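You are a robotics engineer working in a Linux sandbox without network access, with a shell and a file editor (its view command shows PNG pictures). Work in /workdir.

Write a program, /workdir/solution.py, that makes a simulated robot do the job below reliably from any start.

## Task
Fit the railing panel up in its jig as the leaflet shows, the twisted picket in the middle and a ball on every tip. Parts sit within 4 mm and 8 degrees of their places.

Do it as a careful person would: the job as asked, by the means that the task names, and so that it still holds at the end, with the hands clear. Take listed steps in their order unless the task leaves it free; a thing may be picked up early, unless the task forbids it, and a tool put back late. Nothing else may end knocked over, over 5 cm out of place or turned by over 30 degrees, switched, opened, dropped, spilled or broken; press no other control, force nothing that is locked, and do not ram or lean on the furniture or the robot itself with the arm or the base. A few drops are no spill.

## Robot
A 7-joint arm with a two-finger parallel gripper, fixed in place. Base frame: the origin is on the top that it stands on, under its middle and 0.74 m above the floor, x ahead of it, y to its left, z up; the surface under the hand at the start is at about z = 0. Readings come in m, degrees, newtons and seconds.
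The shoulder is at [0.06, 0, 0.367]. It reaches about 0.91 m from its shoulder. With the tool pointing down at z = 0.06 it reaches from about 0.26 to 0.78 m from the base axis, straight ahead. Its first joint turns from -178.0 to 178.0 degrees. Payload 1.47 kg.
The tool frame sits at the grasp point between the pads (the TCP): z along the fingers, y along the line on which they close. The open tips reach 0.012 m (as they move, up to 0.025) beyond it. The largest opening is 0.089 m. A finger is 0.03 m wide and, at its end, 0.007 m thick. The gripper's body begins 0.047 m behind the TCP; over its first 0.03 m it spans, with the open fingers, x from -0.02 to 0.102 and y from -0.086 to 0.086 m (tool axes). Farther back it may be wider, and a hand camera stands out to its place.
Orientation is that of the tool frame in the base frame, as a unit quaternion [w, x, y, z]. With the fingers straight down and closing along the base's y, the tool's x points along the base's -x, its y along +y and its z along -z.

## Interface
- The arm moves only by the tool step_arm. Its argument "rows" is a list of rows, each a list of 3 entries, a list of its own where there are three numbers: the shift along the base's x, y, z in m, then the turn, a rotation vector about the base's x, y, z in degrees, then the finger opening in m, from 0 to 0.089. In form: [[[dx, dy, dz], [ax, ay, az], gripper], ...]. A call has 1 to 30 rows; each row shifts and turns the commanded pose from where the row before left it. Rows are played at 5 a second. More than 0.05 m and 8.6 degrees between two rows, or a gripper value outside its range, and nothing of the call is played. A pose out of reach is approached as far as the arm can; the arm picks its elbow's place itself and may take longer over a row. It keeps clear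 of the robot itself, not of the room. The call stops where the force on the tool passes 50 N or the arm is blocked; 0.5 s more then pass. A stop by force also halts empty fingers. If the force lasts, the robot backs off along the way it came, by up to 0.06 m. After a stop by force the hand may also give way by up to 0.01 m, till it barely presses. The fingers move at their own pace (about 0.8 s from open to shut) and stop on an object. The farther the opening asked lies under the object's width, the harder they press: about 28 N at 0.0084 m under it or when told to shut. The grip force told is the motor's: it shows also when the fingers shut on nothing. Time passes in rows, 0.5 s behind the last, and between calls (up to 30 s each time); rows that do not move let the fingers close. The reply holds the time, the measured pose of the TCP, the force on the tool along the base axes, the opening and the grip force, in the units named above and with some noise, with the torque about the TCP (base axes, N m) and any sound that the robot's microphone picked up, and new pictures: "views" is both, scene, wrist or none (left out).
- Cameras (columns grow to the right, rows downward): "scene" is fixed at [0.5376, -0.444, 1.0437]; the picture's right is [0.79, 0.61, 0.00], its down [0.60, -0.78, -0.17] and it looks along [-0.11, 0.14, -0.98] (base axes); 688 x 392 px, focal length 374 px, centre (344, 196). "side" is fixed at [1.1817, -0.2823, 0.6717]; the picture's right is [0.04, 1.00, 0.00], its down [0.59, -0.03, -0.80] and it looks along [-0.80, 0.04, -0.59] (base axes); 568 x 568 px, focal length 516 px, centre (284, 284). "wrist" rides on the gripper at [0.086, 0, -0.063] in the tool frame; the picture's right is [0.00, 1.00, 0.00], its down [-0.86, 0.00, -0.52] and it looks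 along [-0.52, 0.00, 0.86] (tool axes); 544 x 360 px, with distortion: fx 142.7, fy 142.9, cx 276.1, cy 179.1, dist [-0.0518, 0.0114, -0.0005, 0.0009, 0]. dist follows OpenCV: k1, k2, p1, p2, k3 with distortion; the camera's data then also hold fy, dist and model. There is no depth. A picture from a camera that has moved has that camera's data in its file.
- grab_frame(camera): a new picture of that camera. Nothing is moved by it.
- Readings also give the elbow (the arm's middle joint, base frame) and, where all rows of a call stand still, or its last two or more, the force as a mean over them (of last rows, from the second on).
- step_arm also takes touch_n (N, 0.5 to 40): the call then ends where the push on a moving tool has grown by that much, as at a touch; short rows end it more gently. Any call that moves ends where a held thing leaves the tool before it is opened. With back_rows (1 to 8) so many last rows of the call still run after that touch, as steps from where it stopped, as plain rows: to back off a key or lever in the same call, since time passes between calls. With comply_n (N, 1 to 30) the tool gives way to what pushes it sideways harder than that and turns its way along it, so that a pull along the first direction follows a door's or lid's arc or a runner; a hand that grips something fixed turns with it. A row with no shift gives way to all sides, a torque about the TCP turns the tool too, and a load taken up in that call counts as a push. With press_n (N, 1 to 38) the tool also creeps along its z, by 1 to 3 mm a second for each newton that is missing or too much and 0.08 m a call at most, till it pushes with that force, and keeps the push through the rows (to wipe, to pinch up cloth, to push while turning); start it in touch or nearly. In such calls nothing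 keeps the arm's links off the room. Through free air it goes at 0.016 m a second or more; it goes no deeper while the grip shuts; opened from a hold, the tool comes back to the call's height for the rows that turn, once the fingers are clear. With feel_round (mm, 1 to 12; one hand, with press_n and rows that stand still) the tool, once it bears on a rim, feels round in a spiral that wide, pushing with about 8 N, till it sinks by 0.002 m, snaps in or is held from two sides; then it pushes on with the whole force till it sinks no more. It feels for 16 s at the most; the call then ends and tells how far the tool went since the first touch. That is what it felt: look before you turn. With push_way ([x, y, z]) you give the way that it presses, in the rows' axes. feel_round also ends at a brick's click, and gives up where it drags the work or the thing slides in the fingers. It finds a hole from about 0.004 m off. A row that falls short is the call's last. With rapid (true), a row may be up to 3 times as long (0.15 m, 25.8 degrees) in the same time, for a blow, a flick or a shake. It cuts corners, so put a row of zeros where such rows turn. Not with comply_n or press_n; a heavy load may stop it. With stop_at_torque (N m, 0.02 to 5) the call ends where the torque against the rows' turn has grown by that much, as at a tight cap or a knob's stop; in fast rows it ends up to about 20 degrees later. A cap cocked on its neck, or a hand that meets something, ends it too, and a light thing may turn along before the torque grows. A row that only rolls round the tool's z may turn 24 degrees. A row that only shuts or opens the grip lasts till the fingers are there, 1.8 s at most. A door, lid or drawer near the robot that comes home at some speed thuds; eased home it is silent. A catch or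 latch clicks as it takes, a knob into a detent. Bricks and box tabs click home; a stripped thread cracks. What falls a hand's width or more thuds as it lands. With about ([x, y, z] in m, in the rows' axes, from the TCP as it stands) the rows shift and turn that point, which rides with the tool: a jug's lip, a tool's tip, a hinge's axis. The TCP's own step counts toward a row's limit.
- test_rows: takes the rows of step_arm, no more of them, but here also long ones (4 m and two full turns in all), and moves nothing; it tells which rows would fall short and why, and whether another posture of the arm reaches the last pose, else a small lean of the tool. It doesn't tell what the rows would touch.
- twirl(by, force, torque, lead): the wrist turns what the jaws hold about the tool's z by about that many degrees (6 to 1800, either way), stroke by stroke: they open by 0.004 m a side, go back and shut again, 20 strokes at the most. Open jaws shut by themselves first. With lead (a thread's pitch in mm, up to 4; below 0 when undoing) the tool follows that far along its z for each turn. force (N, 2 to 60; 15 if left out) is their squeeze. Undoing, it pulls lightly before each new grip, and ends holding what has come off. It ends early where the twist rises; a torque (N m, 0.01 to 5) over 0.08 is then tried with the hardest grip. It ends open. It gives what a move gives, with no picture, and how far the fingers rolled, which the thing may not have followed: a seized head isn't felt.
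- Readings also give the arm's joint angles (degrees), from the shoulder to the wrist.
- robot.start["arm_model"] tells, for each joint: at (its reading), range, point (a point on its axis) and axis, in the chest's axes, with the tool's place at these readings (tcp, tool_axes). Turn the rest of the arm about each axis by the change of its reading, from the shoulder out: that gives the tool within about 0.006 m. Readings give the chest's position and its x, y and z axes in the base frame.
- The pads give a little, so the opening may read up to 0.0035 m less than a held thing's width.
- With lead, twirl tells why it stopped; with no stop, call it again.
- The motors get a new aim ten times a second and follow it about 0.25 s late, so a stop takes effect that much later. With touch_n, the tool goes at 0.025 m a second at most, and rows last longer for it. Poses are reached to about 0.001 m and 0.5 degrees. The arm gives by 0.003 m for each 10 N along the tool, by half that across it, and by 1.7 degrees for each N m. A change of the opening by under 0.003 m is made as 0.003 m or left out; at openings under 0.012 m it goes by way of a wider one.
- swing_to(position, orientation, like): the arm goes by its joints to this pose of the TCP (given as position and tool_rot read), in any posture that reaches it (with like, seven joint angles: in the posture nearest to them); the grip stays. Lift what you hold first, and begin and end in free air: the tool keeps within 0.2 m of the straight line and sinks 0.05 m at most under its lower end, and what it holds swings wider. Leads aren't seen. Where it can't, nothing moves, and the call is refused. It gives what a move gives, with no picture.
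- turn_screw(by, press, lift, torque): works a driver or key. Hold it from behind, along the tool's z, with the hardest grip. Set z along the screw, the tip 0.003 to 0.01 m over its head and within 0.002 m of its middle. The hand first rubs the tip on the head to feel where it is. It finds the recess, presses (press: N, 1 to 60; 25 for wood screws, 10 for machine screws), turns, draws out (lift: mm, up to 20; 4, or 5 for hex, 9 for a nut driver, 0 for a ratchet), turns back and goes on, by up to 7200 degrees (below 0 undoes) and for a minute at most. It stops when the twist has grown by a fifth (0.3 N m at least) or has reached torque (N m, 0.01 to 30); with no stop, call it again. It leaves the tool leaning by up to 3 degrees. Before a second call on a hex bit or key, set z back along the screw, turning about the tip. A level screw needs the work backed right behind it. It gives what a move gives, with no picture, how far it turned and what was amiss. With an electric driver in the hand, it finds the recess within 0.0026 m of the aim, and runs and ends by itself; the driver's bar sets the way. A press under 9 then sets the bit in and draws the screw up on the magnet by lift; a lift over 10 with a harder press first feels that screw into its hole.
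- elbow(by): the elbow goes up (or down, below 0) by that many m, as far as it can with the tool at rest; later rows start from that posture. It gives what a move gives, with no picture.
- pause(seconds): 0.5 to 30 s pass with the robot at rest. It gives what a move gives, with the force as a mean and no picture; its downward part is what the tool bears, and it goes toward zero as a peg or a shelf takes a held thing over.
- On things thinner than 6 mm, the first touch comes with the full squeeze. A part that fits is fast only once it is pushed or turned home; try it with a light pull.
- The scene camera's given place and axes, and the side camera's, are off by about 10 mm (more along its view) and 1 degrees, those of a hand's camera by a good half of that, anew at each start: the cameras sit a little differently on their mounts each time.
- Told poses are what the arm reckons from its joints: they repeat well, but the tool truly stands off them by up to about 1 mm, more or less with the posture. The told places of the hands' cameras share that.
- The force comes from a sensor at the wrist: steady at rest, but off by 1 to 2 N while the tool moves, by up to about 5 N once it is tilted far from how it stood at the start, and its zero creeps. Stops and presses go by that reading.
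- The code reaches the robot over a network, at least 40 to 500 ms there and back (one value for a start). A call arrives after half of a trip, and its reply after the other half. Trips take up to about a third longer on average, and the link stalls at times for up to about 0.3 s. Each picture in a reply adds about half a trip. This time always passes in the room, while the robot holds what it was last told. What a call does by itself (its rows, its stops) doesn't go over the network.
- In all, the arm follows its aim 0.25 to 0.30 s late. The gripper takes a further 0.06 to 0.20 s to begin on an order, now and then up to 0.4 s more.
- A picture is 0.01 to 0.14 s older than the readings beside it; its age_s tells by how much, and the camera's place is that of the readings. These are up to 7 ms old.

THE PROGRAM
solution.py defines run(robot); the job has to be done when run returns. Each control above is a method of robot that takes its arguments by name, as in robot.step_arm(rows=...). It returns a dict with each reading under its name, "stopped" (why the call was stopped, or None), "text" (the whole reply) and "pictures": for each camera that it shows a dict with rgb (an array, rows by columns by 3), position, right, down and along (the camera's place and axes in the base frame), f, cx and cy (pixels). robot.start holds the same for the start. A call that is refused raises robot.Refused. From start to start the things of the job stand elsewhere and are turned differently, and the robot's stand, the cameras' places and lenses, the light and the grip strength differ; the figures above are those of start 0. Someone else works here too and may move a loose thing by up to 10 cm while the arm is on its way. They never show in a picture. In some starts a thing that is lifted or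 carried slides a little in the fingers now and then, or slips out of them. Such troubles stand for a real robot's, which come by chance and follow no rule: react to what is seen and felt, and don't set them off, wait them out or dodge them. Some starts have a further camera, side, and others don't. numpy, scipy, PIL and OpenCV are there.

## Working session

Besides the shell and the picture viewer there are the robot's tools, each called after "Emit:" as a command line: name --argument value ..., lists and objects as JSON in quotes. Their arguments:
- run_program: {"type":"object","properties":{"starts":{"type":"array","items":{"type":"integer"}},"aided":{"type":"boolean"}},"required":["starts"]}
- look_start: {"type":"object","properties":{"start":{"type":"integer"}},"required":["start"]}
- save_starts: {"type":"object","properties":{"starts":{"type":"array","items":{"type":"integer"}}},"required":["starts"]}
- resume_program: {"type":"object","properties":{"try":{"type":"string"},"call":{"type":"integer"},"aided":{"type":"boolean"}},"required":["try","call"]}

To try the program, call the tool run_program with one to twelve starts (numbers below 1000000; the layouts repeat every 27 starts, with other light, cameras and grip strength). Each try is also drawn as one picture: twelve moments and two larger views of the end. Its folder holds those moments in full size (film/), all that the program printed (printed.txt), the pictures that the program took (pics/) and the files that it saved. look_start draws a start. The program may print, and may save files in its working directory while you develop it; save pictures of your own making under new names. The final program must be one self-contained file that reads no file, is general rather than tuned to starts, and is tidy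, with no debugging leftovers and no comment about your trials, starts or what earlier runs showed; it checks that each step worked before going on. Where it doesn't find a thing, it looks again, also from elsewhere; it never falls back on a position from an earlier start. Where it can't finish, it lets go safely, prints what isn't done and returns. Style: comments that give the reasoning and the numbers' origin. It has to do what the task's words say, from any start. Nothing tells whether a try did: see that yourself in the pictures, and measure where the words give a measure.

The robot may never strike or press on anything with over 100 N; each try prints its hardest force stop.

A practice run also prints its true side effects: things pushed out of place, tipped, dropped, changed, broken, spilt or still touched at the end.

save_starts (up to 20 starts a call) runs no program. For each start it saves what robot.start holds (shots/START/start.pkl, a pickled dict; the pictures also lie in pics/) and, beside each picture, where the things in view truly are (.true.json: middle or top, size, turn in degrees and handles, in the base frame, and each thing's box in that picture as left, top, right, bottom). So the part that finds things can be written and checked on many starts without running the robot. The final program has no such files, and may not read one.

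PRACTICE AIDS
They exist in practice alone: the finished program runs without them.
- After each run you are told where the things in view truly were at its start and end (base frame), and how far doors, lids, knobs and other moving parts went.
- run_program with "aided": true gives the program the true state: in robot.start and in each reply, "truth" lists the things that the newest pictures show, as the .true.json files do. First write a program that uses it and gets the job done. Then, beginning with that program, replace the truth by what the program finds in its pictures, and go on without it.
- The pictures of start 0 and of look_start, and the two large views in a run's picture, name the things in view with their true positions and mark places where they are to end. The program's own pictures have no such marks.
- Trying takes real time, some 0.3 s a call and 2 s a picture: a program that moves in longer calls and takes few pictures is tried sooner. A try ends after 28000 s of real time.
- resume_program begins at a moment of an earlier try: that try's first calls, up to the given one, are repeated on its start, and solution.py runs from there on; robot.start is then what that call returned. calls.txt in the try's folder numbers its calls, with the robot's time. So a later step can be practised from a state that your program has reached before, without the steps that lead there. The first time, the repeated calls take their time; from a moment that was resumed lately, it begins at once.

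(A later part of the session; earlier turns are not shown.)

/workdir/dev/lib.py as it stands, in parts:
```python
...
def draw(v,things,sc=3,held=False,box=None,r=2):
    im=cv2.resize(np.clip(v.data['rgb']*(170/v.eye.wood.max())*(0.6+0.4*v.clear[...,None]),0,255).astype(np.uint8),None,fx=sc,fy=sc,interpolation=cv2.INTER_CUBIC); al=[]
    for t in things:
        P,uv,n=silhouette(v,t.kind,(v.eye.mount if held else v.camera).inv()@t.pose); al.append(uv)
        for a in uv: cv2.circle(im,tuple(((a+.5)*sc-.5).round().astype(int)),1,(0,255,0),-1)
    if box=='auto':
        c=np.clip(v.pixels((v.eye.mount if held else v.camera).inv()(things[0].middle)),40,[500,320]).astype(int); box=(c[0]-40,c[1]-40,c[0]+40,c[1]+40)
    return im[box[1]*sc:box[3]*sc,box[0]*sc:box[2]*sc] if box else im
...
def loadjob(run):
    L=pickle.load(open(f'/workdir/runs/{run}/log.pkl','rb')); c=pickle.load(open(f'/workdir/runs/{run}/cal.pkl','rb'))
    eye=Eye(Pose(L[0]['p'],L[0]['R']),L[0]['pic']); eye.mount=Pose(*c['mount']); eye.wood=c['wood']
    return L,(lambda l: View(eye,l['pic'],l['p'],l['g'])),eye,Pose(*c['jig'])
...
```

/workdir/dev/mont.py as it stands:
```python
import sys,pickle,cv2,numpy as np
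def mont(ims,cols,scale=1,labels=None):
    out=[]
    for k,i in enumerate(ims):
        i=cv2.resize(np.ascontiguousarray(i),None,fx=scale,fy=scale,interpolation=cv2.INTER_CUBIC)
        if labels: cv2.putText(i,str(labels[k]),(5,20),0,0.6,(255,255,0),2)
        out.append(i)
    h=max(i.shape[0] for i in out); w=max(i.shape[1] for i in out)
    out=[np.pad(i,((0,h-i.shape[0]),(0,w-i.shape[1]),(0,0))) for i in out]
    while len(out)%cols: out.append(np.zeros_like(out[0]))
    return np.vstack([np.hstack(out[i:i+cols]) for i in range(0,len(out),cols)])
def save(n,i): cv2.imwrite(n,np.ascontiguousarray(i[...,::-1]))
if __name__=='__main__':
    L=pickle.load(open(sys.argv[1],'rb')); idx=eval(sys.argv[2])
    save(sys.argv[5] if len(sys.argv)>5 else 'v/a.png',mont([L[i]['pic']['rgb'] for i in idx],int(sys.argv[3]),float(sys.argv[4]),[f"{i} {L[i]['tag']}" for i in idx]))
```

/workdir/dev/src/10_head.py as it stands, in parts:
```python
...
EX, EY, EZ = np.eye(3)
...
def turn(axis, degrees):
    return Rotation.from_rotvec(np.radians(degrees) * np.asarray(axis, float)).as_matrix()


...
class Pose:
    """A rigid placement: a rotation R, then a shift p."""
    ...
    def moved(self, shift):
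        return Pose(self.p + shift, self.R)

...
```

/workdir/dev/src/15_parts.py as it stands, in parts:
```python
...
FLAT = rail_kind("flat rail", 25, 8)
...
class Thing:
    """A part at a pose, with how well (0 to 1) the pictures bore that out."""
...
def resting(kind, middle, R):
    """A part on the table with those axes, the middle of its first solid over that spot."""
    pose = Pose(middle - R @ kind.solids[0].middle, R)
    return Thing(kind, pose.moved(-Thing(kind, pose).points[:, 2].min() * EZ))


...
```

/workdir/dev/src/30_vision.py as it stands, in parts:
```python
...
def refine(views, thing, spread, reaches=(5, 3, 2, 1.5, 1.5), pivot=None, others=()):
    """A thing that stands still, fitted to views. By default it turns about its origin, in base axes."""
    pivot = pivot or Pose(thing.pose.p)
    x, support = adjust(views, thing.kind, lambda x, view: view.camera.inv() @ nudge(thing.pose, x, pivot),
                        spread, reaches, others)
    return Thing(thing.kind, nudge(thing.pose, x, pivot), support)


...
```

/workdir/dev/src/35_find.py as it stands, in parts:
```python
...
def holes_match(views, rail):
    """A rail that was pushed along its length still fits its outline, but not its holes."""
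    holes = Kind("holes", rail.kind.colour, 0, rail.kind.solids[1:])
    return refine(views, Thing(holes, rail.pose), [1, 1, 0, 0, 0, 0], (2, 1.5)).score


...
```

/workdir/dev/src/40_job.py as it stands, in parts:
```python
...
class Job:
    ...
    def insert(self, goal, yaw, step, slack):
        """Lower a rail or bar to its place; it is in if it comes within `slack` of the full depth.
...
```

```bash
cd /workdir; cut -c1-260 runs/027_start0/printed.txt | head -30; echo; cut -c1-230 runs/027_start3/printed.txt | head -120
```

```text
[c13 v5] jig [ 430.1 -264.    -0.1] 0.32 mount [ 7.4  0.7 -4.7]
[c29 v13] ROUND 12s end p[ 170 -374   98] 0.84; end p[ 170 -324   98] 0.83; plain[ 170 -174   95] 0.82; plain[ 170 -274   95] 0.80; plain[ 170 -223   95] 0.64; tube [ 419 -364   11] 0.86; flat [ 392 -469   12] 0.79; small[ 712 -182   29] 1.00; small[ 684 -232 
[c30 v13] FETCH t=71 tube [ 419 -364   11] 0.86 [ 419 -364   24] y176 l0
[c32 v14]    track 0.92 0.92 holes 0.84 d [-0.2  0.6  0. ] err[-0.  -0.2  0.6] tilt 0
[c33 v15]    track 0.92 0.92 holes 0.87 d [-0.  -0.2  0. ] err[-0.1 -0.4  0.6] tilt 0
[c38 v16]    track 0.94 0.94 holes 0.93 d [ 0.3 -0.2  0. ] err[ 0.3 -0.7  0.6] tilt 0
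[c39 v16]    width 30.0
[c41 v16] STOP step_arm stopped in row 5: the held thing left the tool; the commanded pose is now the measured one
Trying again: stopped in row 5: the held thing left the tool; the commanded pose is now the measured one
[c57 v24] ROUND 12s end p[ 170 -374   98] 0.85; end p[ 170 -324   98] 0.81; plain[ 170 -274   94] 0.80; plain[ 170 -174   95] 0.76; plain[ 170 -223   95] 0.62; tube [ 424 -328   10] 0.82; flat [ 392 -469   12] 0.79; shoe[ 735 -340    4] 1.00; shoe[ 667 -453   
Trying again: the tube rail is out of reach
[c74 v32] ROUND 12s end p[ 171 -374   98] 0.89; end p[ 170 -324   98] 0.83; plain[ 170 -274   95] 0.82; plain[ 170 -174   95] 0.81; plain[ 170 -223   96] 0.63; flat [ 392 -469   12] 0.79; tube [ 424 -328   10] 0.73; shoe[ 735 -340    4] 1.00; small[ 598 -151  
Trying again: the tube rail is out of reach
[c90 v40] ROUND 12s end p[ 170 -374   98] 0.90; end p[ 170 -324   98] 0.82; plain[ 170 -274   94] 0.81; plain[ 170 -173   95] 0.66; plain[ 170 -223   95] 0.63; flat [ 392 -469   12] 0.79; tube [ 424 -328   10] 0.66; shoe[ 667 -453    4] 1.00; small[ 684 -232  
Trying again: the tube rail is out of reach
[c107 v48] ROUND 12s end p[ 170 -374   98] 0.90; end p[ 170 -324   98] 0.82; plain[ 170 -174   95] 0.79; plain[ 170 -274   94] 0.78; plain[ 170 -223   96] 0.65; flat [ 392 -469   12] 0.79; tube [ 424 -328   10] 0.56; shoe[ 667 -453    4] 1.00; small[ 712 -181 
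Trying again: the tube rail is out of reach
[c123 v56] ROUND 13s end p[ 171 -374   98] 0.88; plain[ 170 -174   95] 0.83; end p[ 170 -324   98] 0.82; plain[ 170 -274   95] 0.81; plain[ 170 -223   95] 0.62; flat [ 392 -469   12] 0.79; small[ 598 -150   29] 1.00; small[ 712 -181   29] 1.00; small[ 684 -232
[c136 v64] ROUND 13s plain[ 170 -274   95] 0.80; end p[ 170 -374   98] 0.80; end p[ 169 -324   97] 0.75; plain[ 170 -223   96] 0.57; plain[ 169 -173   95] 0.57; flat [ 392 -469   13] 0.74; tube [ 424 -328   10] 0.51; small[ 599 -151   30] 1.00; small[ 684 -232
Trying again: the tube rail is out of reach
[c152 v72] ROUND 11s end p[ 170 -374   98] 0.85; end p[ 169 -324   98] 0.83; plain[ 170 -174   95] 0.83; plain[ 170 -274   95] 0.81; plain[ 170 -223   95] 0.67; flat [ 392 -469   12] 0.78; shoe[ 667 -453    4] 1.00; small[ 598 -151   29] 1.00; small[ 684 -232 
[c165 v80] ROUND 12s plain[ 170 -274   95] 0.83; end p[ 170 -324   98] 0.81; end p[ 169 -374   97] 0.79; plain[ 170 -224   96] 0.60; plain[ 169 -173   95] 0.57; flat [ 392 -469   13] 0.76; shoe[ 735 -340    4] 1.00; small[ 599 -151   30] 1.00; small[ 712 -181 
[c179 v88] ROUND 13s end p[ 170 -375   98] 0.89; end p[ 170 -324   97] 0.89; plain[ 170 -274   95] 0.86; plain[ 170 -174   95] 0.74; plain[ 170 -223   95] 0.65; flat [ 424 -328   16] 0.75; shoe[ 735 -340    4] 1.00; small[ 685 -232   29] 1.00; small[ 598 -150 
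Not fitted: tube rail, end post, end post, plain picket, twisted picket, plain picket, shoe, shoe, flat rail, large ball, large ball, small ball, small ball, small ball
[c182 v88] END t=567 cpu=123

[c12 v5] jig [ 429.7 -264.6    0. ] 0.22 mount [ 7.4 -0.8 -7.1]
[c29 v13] ROUND 13s end p[ 170 -325   98] 0.96; plain[ 170 -274   95] 0.88; end p[ 170 -374   99] 0.87; plain[ 170 -224   96] 0.69; plain[ 170 -174   96] 0.66; tube [ 386 -377   10] 0.83; shoe[ 632 -461    4] 1.00; shoe[ 572 -410 
[c30 v13] FETCH t=70 tube [ 386 -377   10] 0.83 [ 386 -377   25] y177 l0
[c32 v14]    track 0.85 0.85 holes 0.69 d [-0.2 -0.   0. ] err[0.1 0.4 0. ] tilt 0
[c33 v15]    track 0.80 0.80 holes 0.70 d [-0.3  0.1  0. ] err[-0.2  0.4  0. ] tilt 0
[c37 v16]    track 0.71 0.71 holes 0.59 d [-0.3 -0.3  0. ] err[-0.5  0.2  0. ] tilt 0
[c38 v16]    width 30.1
[c41 v17]    held 0.81 d [ 0.3  0.  -1.3] [-0.   0.3 -0.2] err[ 0.8 -0.7  1.6] tilt 0
[c44 v17]    insert (0, 0) dz 0.7 [ 431 -264   34] y180 l-1
[c53 v19] FETCH t=128 large[ 747 -302   34] 0.82 [ 749 -303   34] y158 l16
[c55 v20]    track 0.92 0.92  d [-0.4 -0.3 -0.3] err[-0.5 -0.2 -0.6] tilt 0
[c56 v21]    track 0.93 0.94  d [-0.7  0.4 -0.2] err[-1.2  0.1 -0.7] tilt 0
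[c59 v22]    track 0.80 0.80  d [-0.7  0.3  0.6] err[-1.8  0.5 -0.1] tilt 0
[c60 v22]    width 35.2
[c65 v22]    set_down  dz -0.7 [ 532 -366   34] y150 l16
[c68 v22] FETCH t=157 end p[ 170 -325   98] 0.96 [ 170 -324  164] y0 l0
[c70 v23]    track 0.93 0.91  d [ 0.6 -0.1 -0. ] err[ 0.4 -0.7  0.5] tilt 0
[c71 v24]    track 0.92 0.92  d [0.6 0.1 0.2] err[ 0.4 -0.5  0.7] tilt 0
[c75 v25]    track 0.89 0.89  d [0.7 0.3 0.2] err[ 0.5 -0.2  0.7] tilt 0
[c76 v25]    width 20.0
[c79 v26]    held 0.81 d [ 0.3 -0.4 -0.5] [ 0.5  0.3 -0.1] err[-0.8 -0.2  0.6] tilt 1
[c85 v26]    insert (0, 0) dz 0.4 [ 560 -264  165] y0 l-0
[c95 v28] FETCH t=210 end p[ 170 -374   99] 0.87 [ 170 -374  165] y0 l0
[c98 v29]    track 0.88 0.88  d [0.5 0.4 0.1] err[ 0.3 -0.1  0.8] tilt 0
[c99 v30]    track 0.89 0.89  d [ 0.6  0.2 -0. ] err[ 0.3 -0.2  0.7] tilt 0
[c101 v31]    track 0.82 0.84  d [ 0.6  0.1 -0.3] err[ 0.3 -0.3  0.4] tilt 0
[c102 v31]    width 20.0
[c105 v32]    held 0.81 d [ 0.3 -0.1 -0.2] [0.2 0.1 0. ] err[-0.5 -0.   0.9] tilt 0
[c108 v32]    insert (0, 0) dz 0.4 [ 300 -265  165] y0 l0
[c118 v34] FETCH t=253 plain[ 170 -174   96] 0.66 [ 170 -174  162] y0 l35
[c122 v35]    track 0.95 0.95  d [ 1.2  0.  -0.2] err[ 1.1 -0.3  1.9] tilt 0
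[c123 v36]    track 0.97 0.97  d [ 1.   0.2 -0.2] err[ 0.9 -0.1  2. ] tilt 0
[c125 v37]    track 0.98 0.98  d [ 0.9  0.2 -0.2] err[ 0.8 -0.1  2. ] tilt 0
[c126 v37]    width 12.0
[c129 v38]    held 0.90 d [-0.4  0.1 -0.1] [0.  0.2 0. ] err[ 0.4 -0.4  2.8] tilt 0
[c132 v38]    insert (0, 0) dz 1.7 [ 365 -265  167] y0 l35
[c145 v41] FETCH t=303 plain[ 170 -224   96] 0.69 [ 170 -224  162] y0 l42
[c148 v42]    track 0.71 0.71  d [-0.5 -0.9  0.1] err[-0.9 -1.1  2.3] tilt 0
[c149 v43]    track 0.71 0.71  d [-0.5 -0.4 -0.1] err[-0.9 -0.6  2.1] tilt 0
[c151 v44]    track 0.62 0.62  d [ 0.1 -0.3  0.4] err[-0.3 -0.4  2.6] tilt 0
[c152 v44]    width 15.2
[c154 v44] STOP step_arm stopped in row 5: the held thing left the tool; the commanded pose is now the measured one
Trying again: stopped in row 5: the held thing left the tool; the commanded pose is now the measured one
[c175 v52] ROUND 13s plain[ 170 -274   95] 0.90; plain[ 407 -479    6](z0.00) 0.59; shoe[ 572 -410    4] 1.00; shoe[ 632 -461    5] 1.00; small[ 752 -193   29] 1.00; small[ 615 -169   29] 0.98; small[ 562 -113   29] 0.95; large[ 5
[c176 v52] FETCH t=369 plain[ 170 -274   95] 0.90 [ 170 -274  161] y0 l8
[c178 v53]    track 0.92 0.92  d [ 1.1  0.  -0.1] err[1.2 0.1 1.2] tilt 0
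[c179 v54]    track 0.86 0.86  d [ 0.4 -0.2  0.3] err[ 0.4 -0.2  1.6] tilt 0
[c181 v55]    track 0.69 0.72  d [ 0.4 -0.2 -0.3] err[ 0.5 -0.1  0.9] tilt 0
[c182 v55]    width 12.0
[c186 v56]    held 0.82 d [ 0.  -0.1  0.5] [0.1 0.4 0. ] err[0.1 0.2 1.4] tilt 0
[c190 v56]    insert (0, 0) dz 0.1 [ 495 -265  166] y0 l8
[c202 v59] FETCH t=428 plain[ 407 -479    6](z0.00) 0.59 [ 407 -479   26] y175 l0
[c205 v60]    track 0.49 0.49  d [-1.5 -3.1  0. ] err[  40.5 -216.6  -92. ] tilt 0
[c206 v61]    track 0.40 0.41  d [-0.2  0.1  0. ] err[  40.3 -216.5  -92. ] tilt 0
Trying again: the plain picket is not where it was
[c224 v69] ROUND 12s plain[ 282 -469    6](z0.00) 0.58; shoe[ 632 -461    4] 1.00; small[ 752 -193   29] 1.00; shoe[ 573 -409    5] 1.00; small[ 615 -169   29] 0.99; small[ 562 -113   29] 0.94; large[ 531 -365   34] 0.89; large[ 6
[c225 v69] FETCH t=475 plain[ 282 -469    6](z0.00) 0.58 [ 282 -469   26] y176 l0
[c227 v70]    track 0.41 0.48  d [ 0.8 -2.3  0. ] err[ -81.7 -206.5  -92. ] tilt 0
[c228 v71]    track 0.37 0.35  d [ 0.9 -0.2  0. ] err[ -80.8 -206.7  -92. ] tilt 0
Trying again: the plain picket is not where it was
[c246 v79] ROUND 12s plain[ 409 -479    6](z0.00) 0.55; shoe[ 632 -461    5] 1.00; shoe[ 572 -410    5] 1.00; small[ 752 -193   29] 1.00; small[ 615 -169   29] 0.99; small[ 562 -114   29] 0.94; large[ 531 -365   34] 0.88; large[ 6
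[c247 v79] FETCH t=536 plain[ 409 -479    6](z0.00) 0.55 [ 409 -479   26] y-5 l0
[c249 v80]    track 0.47 0.47  d [-1.1 -3.   0. ] err[  43.  -216.8  -92. ] tilt 0
[c250 v81]    track 0.45 0.45  d [-1.2  0.2  0. ] err[  41.8 -216.6  -92. ] tilt 0
Trying again: the fingers met something beside the plain picket
[c272 v89] ROUND 11s flat [ 346 -476    4] 0.91; shoe[ 632 -461    5] 1.00; shoe[ 572 -410    5] 1.00; small[ 752 -193   29] 1.00; small[ 615 -169   29] 0.99; small[ 562 -113   29] 0.94; large[ 531 -365   34] 0.88; large[ 674 -306
[c284 v97] ROUND 11s flat [ 346 -476    4] 0.87; plain[984  91   6](z0.00) 0.51; shoe[ 632 -461    5] 1.00; shoe[ 572 -409    5] 0.99; small[ 562 -114   30] 0.99; small[ 615 -169   29] 0.98; small[ 752 -192   29] 0.97; large[ 531 
Trying again: the plain picket is out of reach
[c299 v105] ROUND 11s flat [ 346 -476    4] 0.89; shoe[ 572 -410    5] 1.00; shoe[ 632 -461    4] 1.00; small[ 615 -169   29] 0.99; small[ 752 -193   29] 0.98; small[ 562 -113   29] 0.94; large[ 531 -365   34] 0.87; large[ 674 -30
[c311 v113] ROUND 11s flat [ 346 -476    4] 0.90; shoe[ 632 -461    5] 1.00; shoe[ 572 -409    5] 1.00; small[ 615 -169   29] 0.98; small[ 563 -114   30] 0.98; small[ 752 -193   29] 0.98; large[ 531 -364   35] 0.83; large[ 674 -30
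[c326 v121] ROUND 11s flat [ 346 -476    4] 0.89; plain[ 339 -218    6](z0.00) 0.52; shoe[ 632 -461    4] 1.00; shoe[ 572 -409    5] 1.00; small[ 752 -193   29] 0.99; small[ 615 -169   29] 0.99; small[ 562 -114   29] 0.97; large[ 
Trying again: the plain picket is out of reach
[c347 v129] ROUND 11s flat [ 346 -476    4] 0.91; shoe[ 632 -461    4] 1.00; shoe[ 572 -410    5] 1.00; small[ 752 -193   29] 1.00; small[ 615 -169   29] 0.97; small[ 562 -113   29] 0.95; large[ 531 -365   34] 0.87; large[ 674 -30
[c359 v137] ROUND 11s flat [ 346 -476    4] 0.90; shoe[ 632 -461    5] 1.00; shoe[ 572 -409    5] 0.99; small[ 562 -114   30] 0.98; small[ 752 -192   29] 0.98; small[ 615 -169   29] 0.95; large[ 674 -305   34] 0.84; large[ 531 -36
[c374 v145] ROUND 11s flat [ 346 -476    4] 0.90; shoe[ 572 -410    4] 1.00; small[ 752 -193   30] 1.00; shoe[ 632 -462    4] 1.00; small[ 562 -114   29] 0.99; small[ 615 -169   29] 0.98; large[ 531 -365   34] 0.87; large[ 674 -30
Not fitted: twisted picket, shoe, shoe, flat rail, large ball, large ball, small ball, small ball, small ball
[c377 v145] END t=952 cpu=147
```

View /workdir/runs/027_start3/film.png

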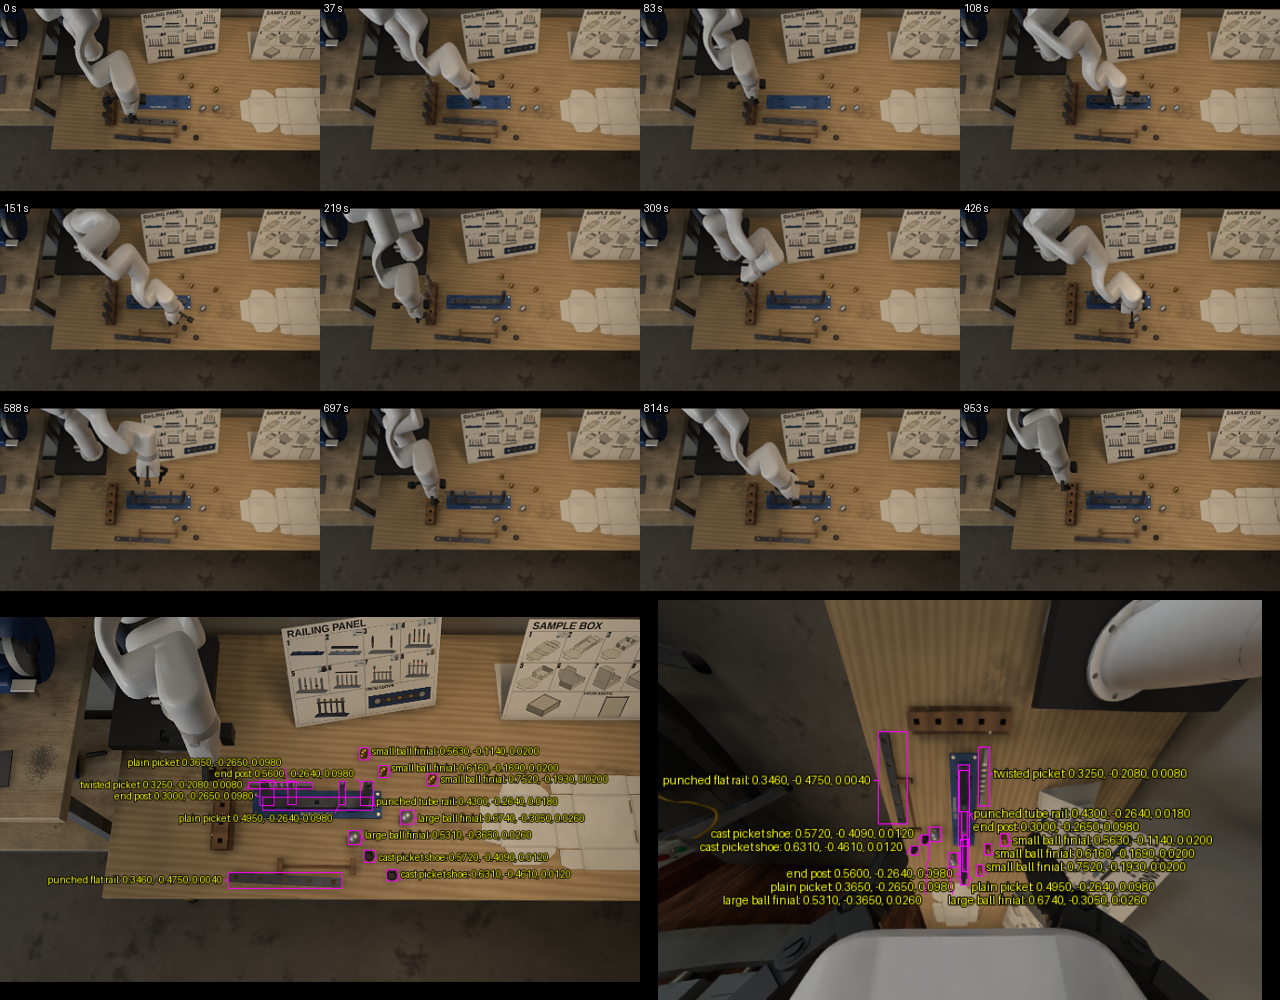

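```bash
cd /workdir; python3 - <<'E'
import sys; sys.path.insert(0,'dev')
from lib import *
L,mk,eye,jig=loadjob('027_start3')
ims=[mk(L[i]).data['rgb'][:305,85:467] for i in range(62,70)]
ims=[np.clip(i*1.5,0,255).astype(np.uint8) for i in ims]
save('v/a.png',mont(ims,4,1.25,[f"{i} {L[i]['tag']}" for i in range(62,70)]))
E
grep -n "slip\|left the tool" runs/*/printed.txt | cut -c1-150 | head -20
```

```text
runs/021_start5/printed.txt:3:MISHAP 19 stopped in row 4: the held thing left the tool; the commanded pose is now the measured one
runs/024_start0/printed.txt:45:[c138 v54] STOP step_arm stopped in row 8: the held thing left the tool; the commanded pose is now the measured one
runs/024_start0/printed.txt:46:Trying again: stopped in row 8: the held thing left the tool; the commanded pose is now the measured one
runs/024_start0/printed.txt:83:[c261 v77] STOP step_arm stopped in row 14: the held thing left the tool; the commanded pose is now the measured one
runs/024_start0/printed.txt:84:Trying again: stopped in row 14: the held thing left the tool; the commanded pose is now the measured one
runs/024_start0/printed.txt:92:[c284 v88] STOP step_arm stopped in row 7: the held thing left the tool; the commanded pose is now the measured one
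runs/024_start0/printed.txt:93:Trying again: stopped in row 7: the held thing left the tool; the commanded pose is now the measured one
runs/027_start0/printed.txt:8:[c41 v16] STOP step_arm stopped in row 5: the held thing left the tool; the commanded pose is now the measured one
runs/027_start0/printed.txt:9:Trying again: stopped in row 5: the held thing left the tool; the commanded pose is now the measured one
runs/027_start3/printed.txt:42:[c154 v44] STOP step_arm stopped in row 5: the held thing left the tool; the commanded pose is now the measured one
runs/027_start3/printed.txt:43:Trying again: stopped in row 5: the held thing left the tool; the commanded pose is now the measured one
```

View /workdir/v/a.png

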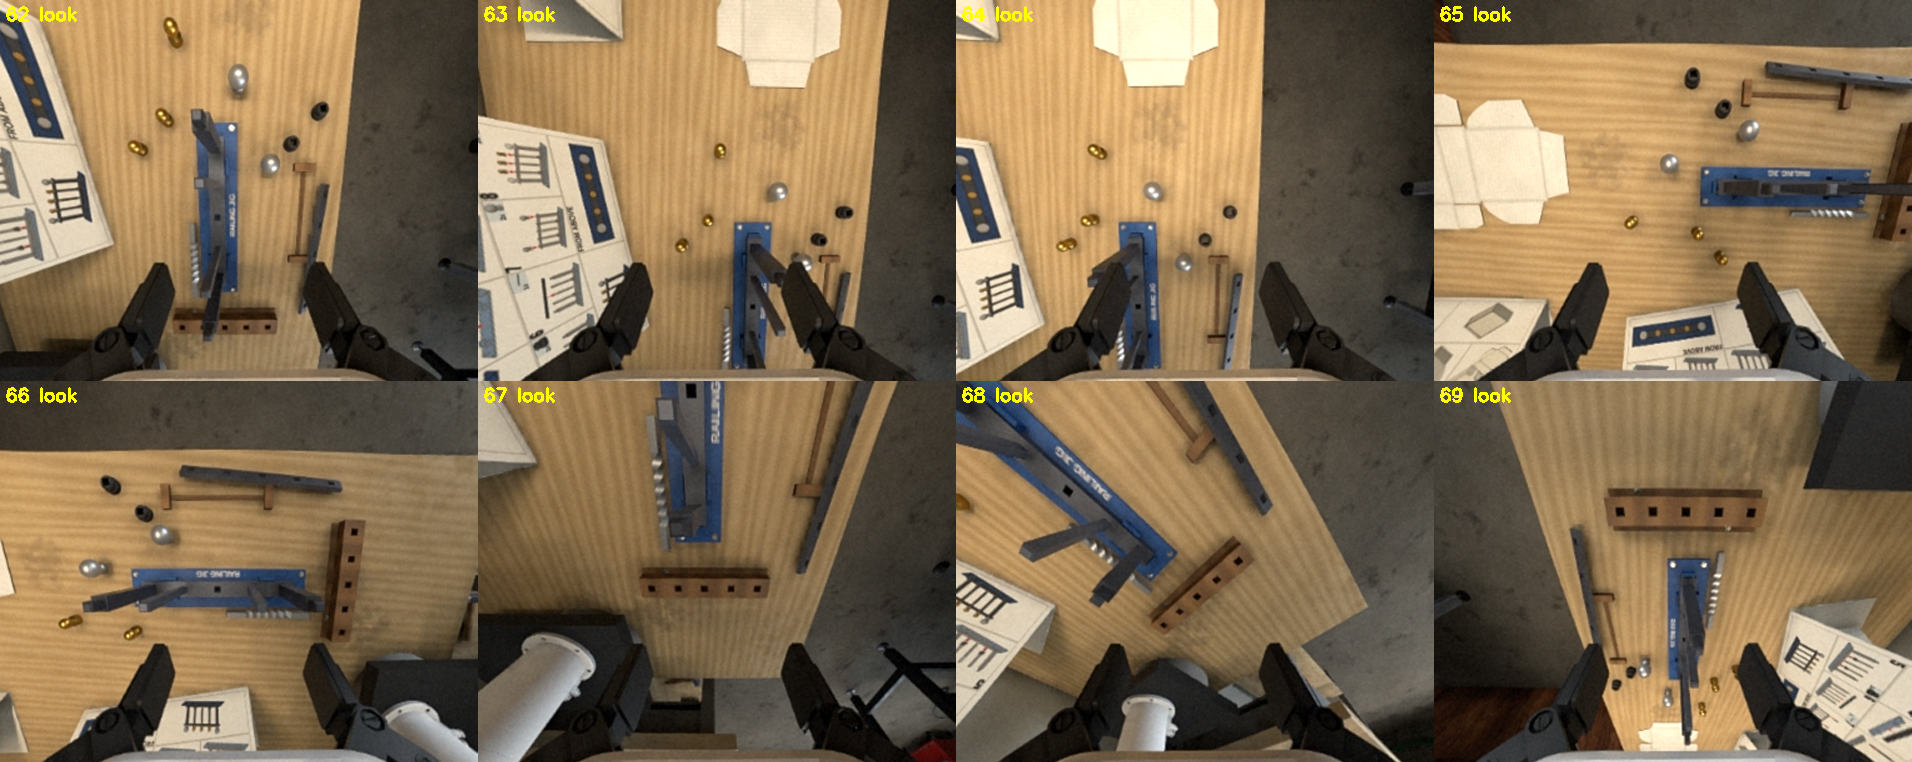

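```bash
cd /workdir; cat > dev/t16.py <<'E'
import sys; sys.path.insert(0,'dev')
from lib import *
L,mk,eye,jig=loadjob('027_start3')
print([t for t in L[60]['truth'] if 'flat' in t['name'] or 'twist' in t['name']])
ims=[]
for i in (60,61,70,71,80,81):
    v=mk(L[i]); out=[]
    for roll in (-55,-37,-20,0,20,37,55):
        g=resting(FLAT,np.array([.347,-.472,0]),turn(EZ,-4)@turn(EX,roll))
        if roll==0: g=Thing(FLAT,g.pose.moved(.007*EZ))
        t=refine([v],g,[4,4,2,6,1,2],(4,3,2,1.5,1.5),Pose(g.middle,turn(EZ,-4)))
        r=np.degrees(np.arcsin(t.pose.R[2,1])); h=holes_match([v],t)
        out.append((t.score+h,t)); print(i,roll,'->%.0f'%r,t.middle*1000,'%.2f %.2f'%(t.score,h))
    ims.append(draw(v,[max(out,key=lambda o:o[0])[1]],2,box=(85,0,467,305)))
save('v/a.png',mont(ims,3,.8))
E
python3 dev/t16.py
```

```text
[{'name': 'punched flat rail', 'centre': [0.346, -0.471, 0.011], 'size': [0.3, 0.025, 0.008], 'yaw': -4.0, 'tilt': 39, 'foot_top_z': [0.0, 0.022]}, {'name': 'twisted picket', 'centre': [0.325, -0.208, 0.008], 'size': [0.016, 0.016, 0.18], 'yaw': -91.0, 'tilt': 90, 'foot_top_z': [-0.002, 0.018]}]
60 -55 ->-57 [ 345.6 -471.7   12.9] 0.47 0.24
60 -37 ->-36 [ 345.7 -469.7   10.1] 0.46 0.34
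60 -20 ->-29 [ 345.5 -469.9    6. ] 0.47 0.32
60 0 ->0 [ 345.4 -470.4    7.4] 0.48 0.27
60 20 ->34 [ 345.4 -470.8    5.7] 0.52 0.40
60 37 ->39 [ 345.5 -470.9   11.5] 0.57 0.48
60 55 ->44 [ 345.6 -471.4   11.7] 0.56 0.46
61 -55 ->-38 [ 345.8 -470.    15.3] 0.49 0.33
61 -37 ->-33 [ 345.6 -469.9   11.3] 0.48 0.33
61 -20 ->-29 [ 345.5 -469.8    7.6] 0.51 0.33
61 0 ->-2 [ 345.5 -470.3    8.4] 0.45 0.32
61 20 ->33 [ 345.5 -470.4    6.7] 0.51 0.33
61 37 ->38 [ 345.6 -470.7   12.1] 0.59 0.45
61 55 ->40 [ 345.7 -470.7   12.5] 0.59 0.45
70 -55 ->-39 [ 345.9 -469.7   11.8] 0.54 0.33
70 -37 ->-37 [ 345.8 -469.6   10.3] 0.54 0.32
70 -20 ->-33 [ 345.7 -469.6    7. ] 0.54 0.32
70 0 ->-3 [ 345.7 -469.6   11.3] 0.55 0.28
70 20 ->34 [ 346.8 -470.2    4.6] 0.64 0.38
70 37 ->39 [ 345.8 -470.1   11.5] 0.69 0.55
70 55 ->41 [ 345.8 -470.1   12.3] 0.69 0.55
71 -55 ->-68 [ 345.3 -473.4   12.1] 0.39 0.48
71 -37 ->-34 [ 345.9 -469.7   11. ] 0.53 0.34
71 -20 ->-27 [ 344.8 -469.5    5. ] 0.57 0.38
71 0 ->-1 [ 346.1 -470.1    7.8] 0.45 0.26
71 20 ->35 [ 346.3 -470.3    7.7] 0.62 0.42
71 37 ->38 [ 345.9 -470.4   11.8] 0.67 0.51
71 55 ->39 [ 345.9 -470.4   12.1] 0.67 0.51
80 -55 ->-37 [ 345.6 -470.8   10.6] 0.58 0.32
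80 -37 ->-34 [ 345.4 -470.7    8.9] 0.63 0.37
80 -20 ->-31 [ 345.1 -470.7    7.4] 0.62 0.34
80 0 ->4 [ 345.4 -471.2   10.5] 0.58 0.28
80 20 ->36 [ 345.5 -471.2    9.9] 0.76 0.52
80 37 ->38 [ 345.6 -471.2   11. ] 0.75 0.49
80 55 ->40 [ 345.6 -471.2   11.7] 0.73 0.47
81 -55 ->-33 [ 345.8 -470.3   12.2] 0.54 0.27
81 -37 ->-31 [ 345.6 -470.3   11.2] 0.54 0.27
81 -20 ->-28 [ 345.3 -470.1    9.2] 0.56 0.26
81 0 ->1 [ 344.9 -470.5    8.9] 0.47 0.20
81 20 ->37 [ 345.5 -471.    11.5] 0.72 0.46
81 37 ->38 [ 345.6 -471.    11.9] 0.72 0.47
81 55 ->39 [ 345.6 -471.    12.2] 0.72 0.47
```

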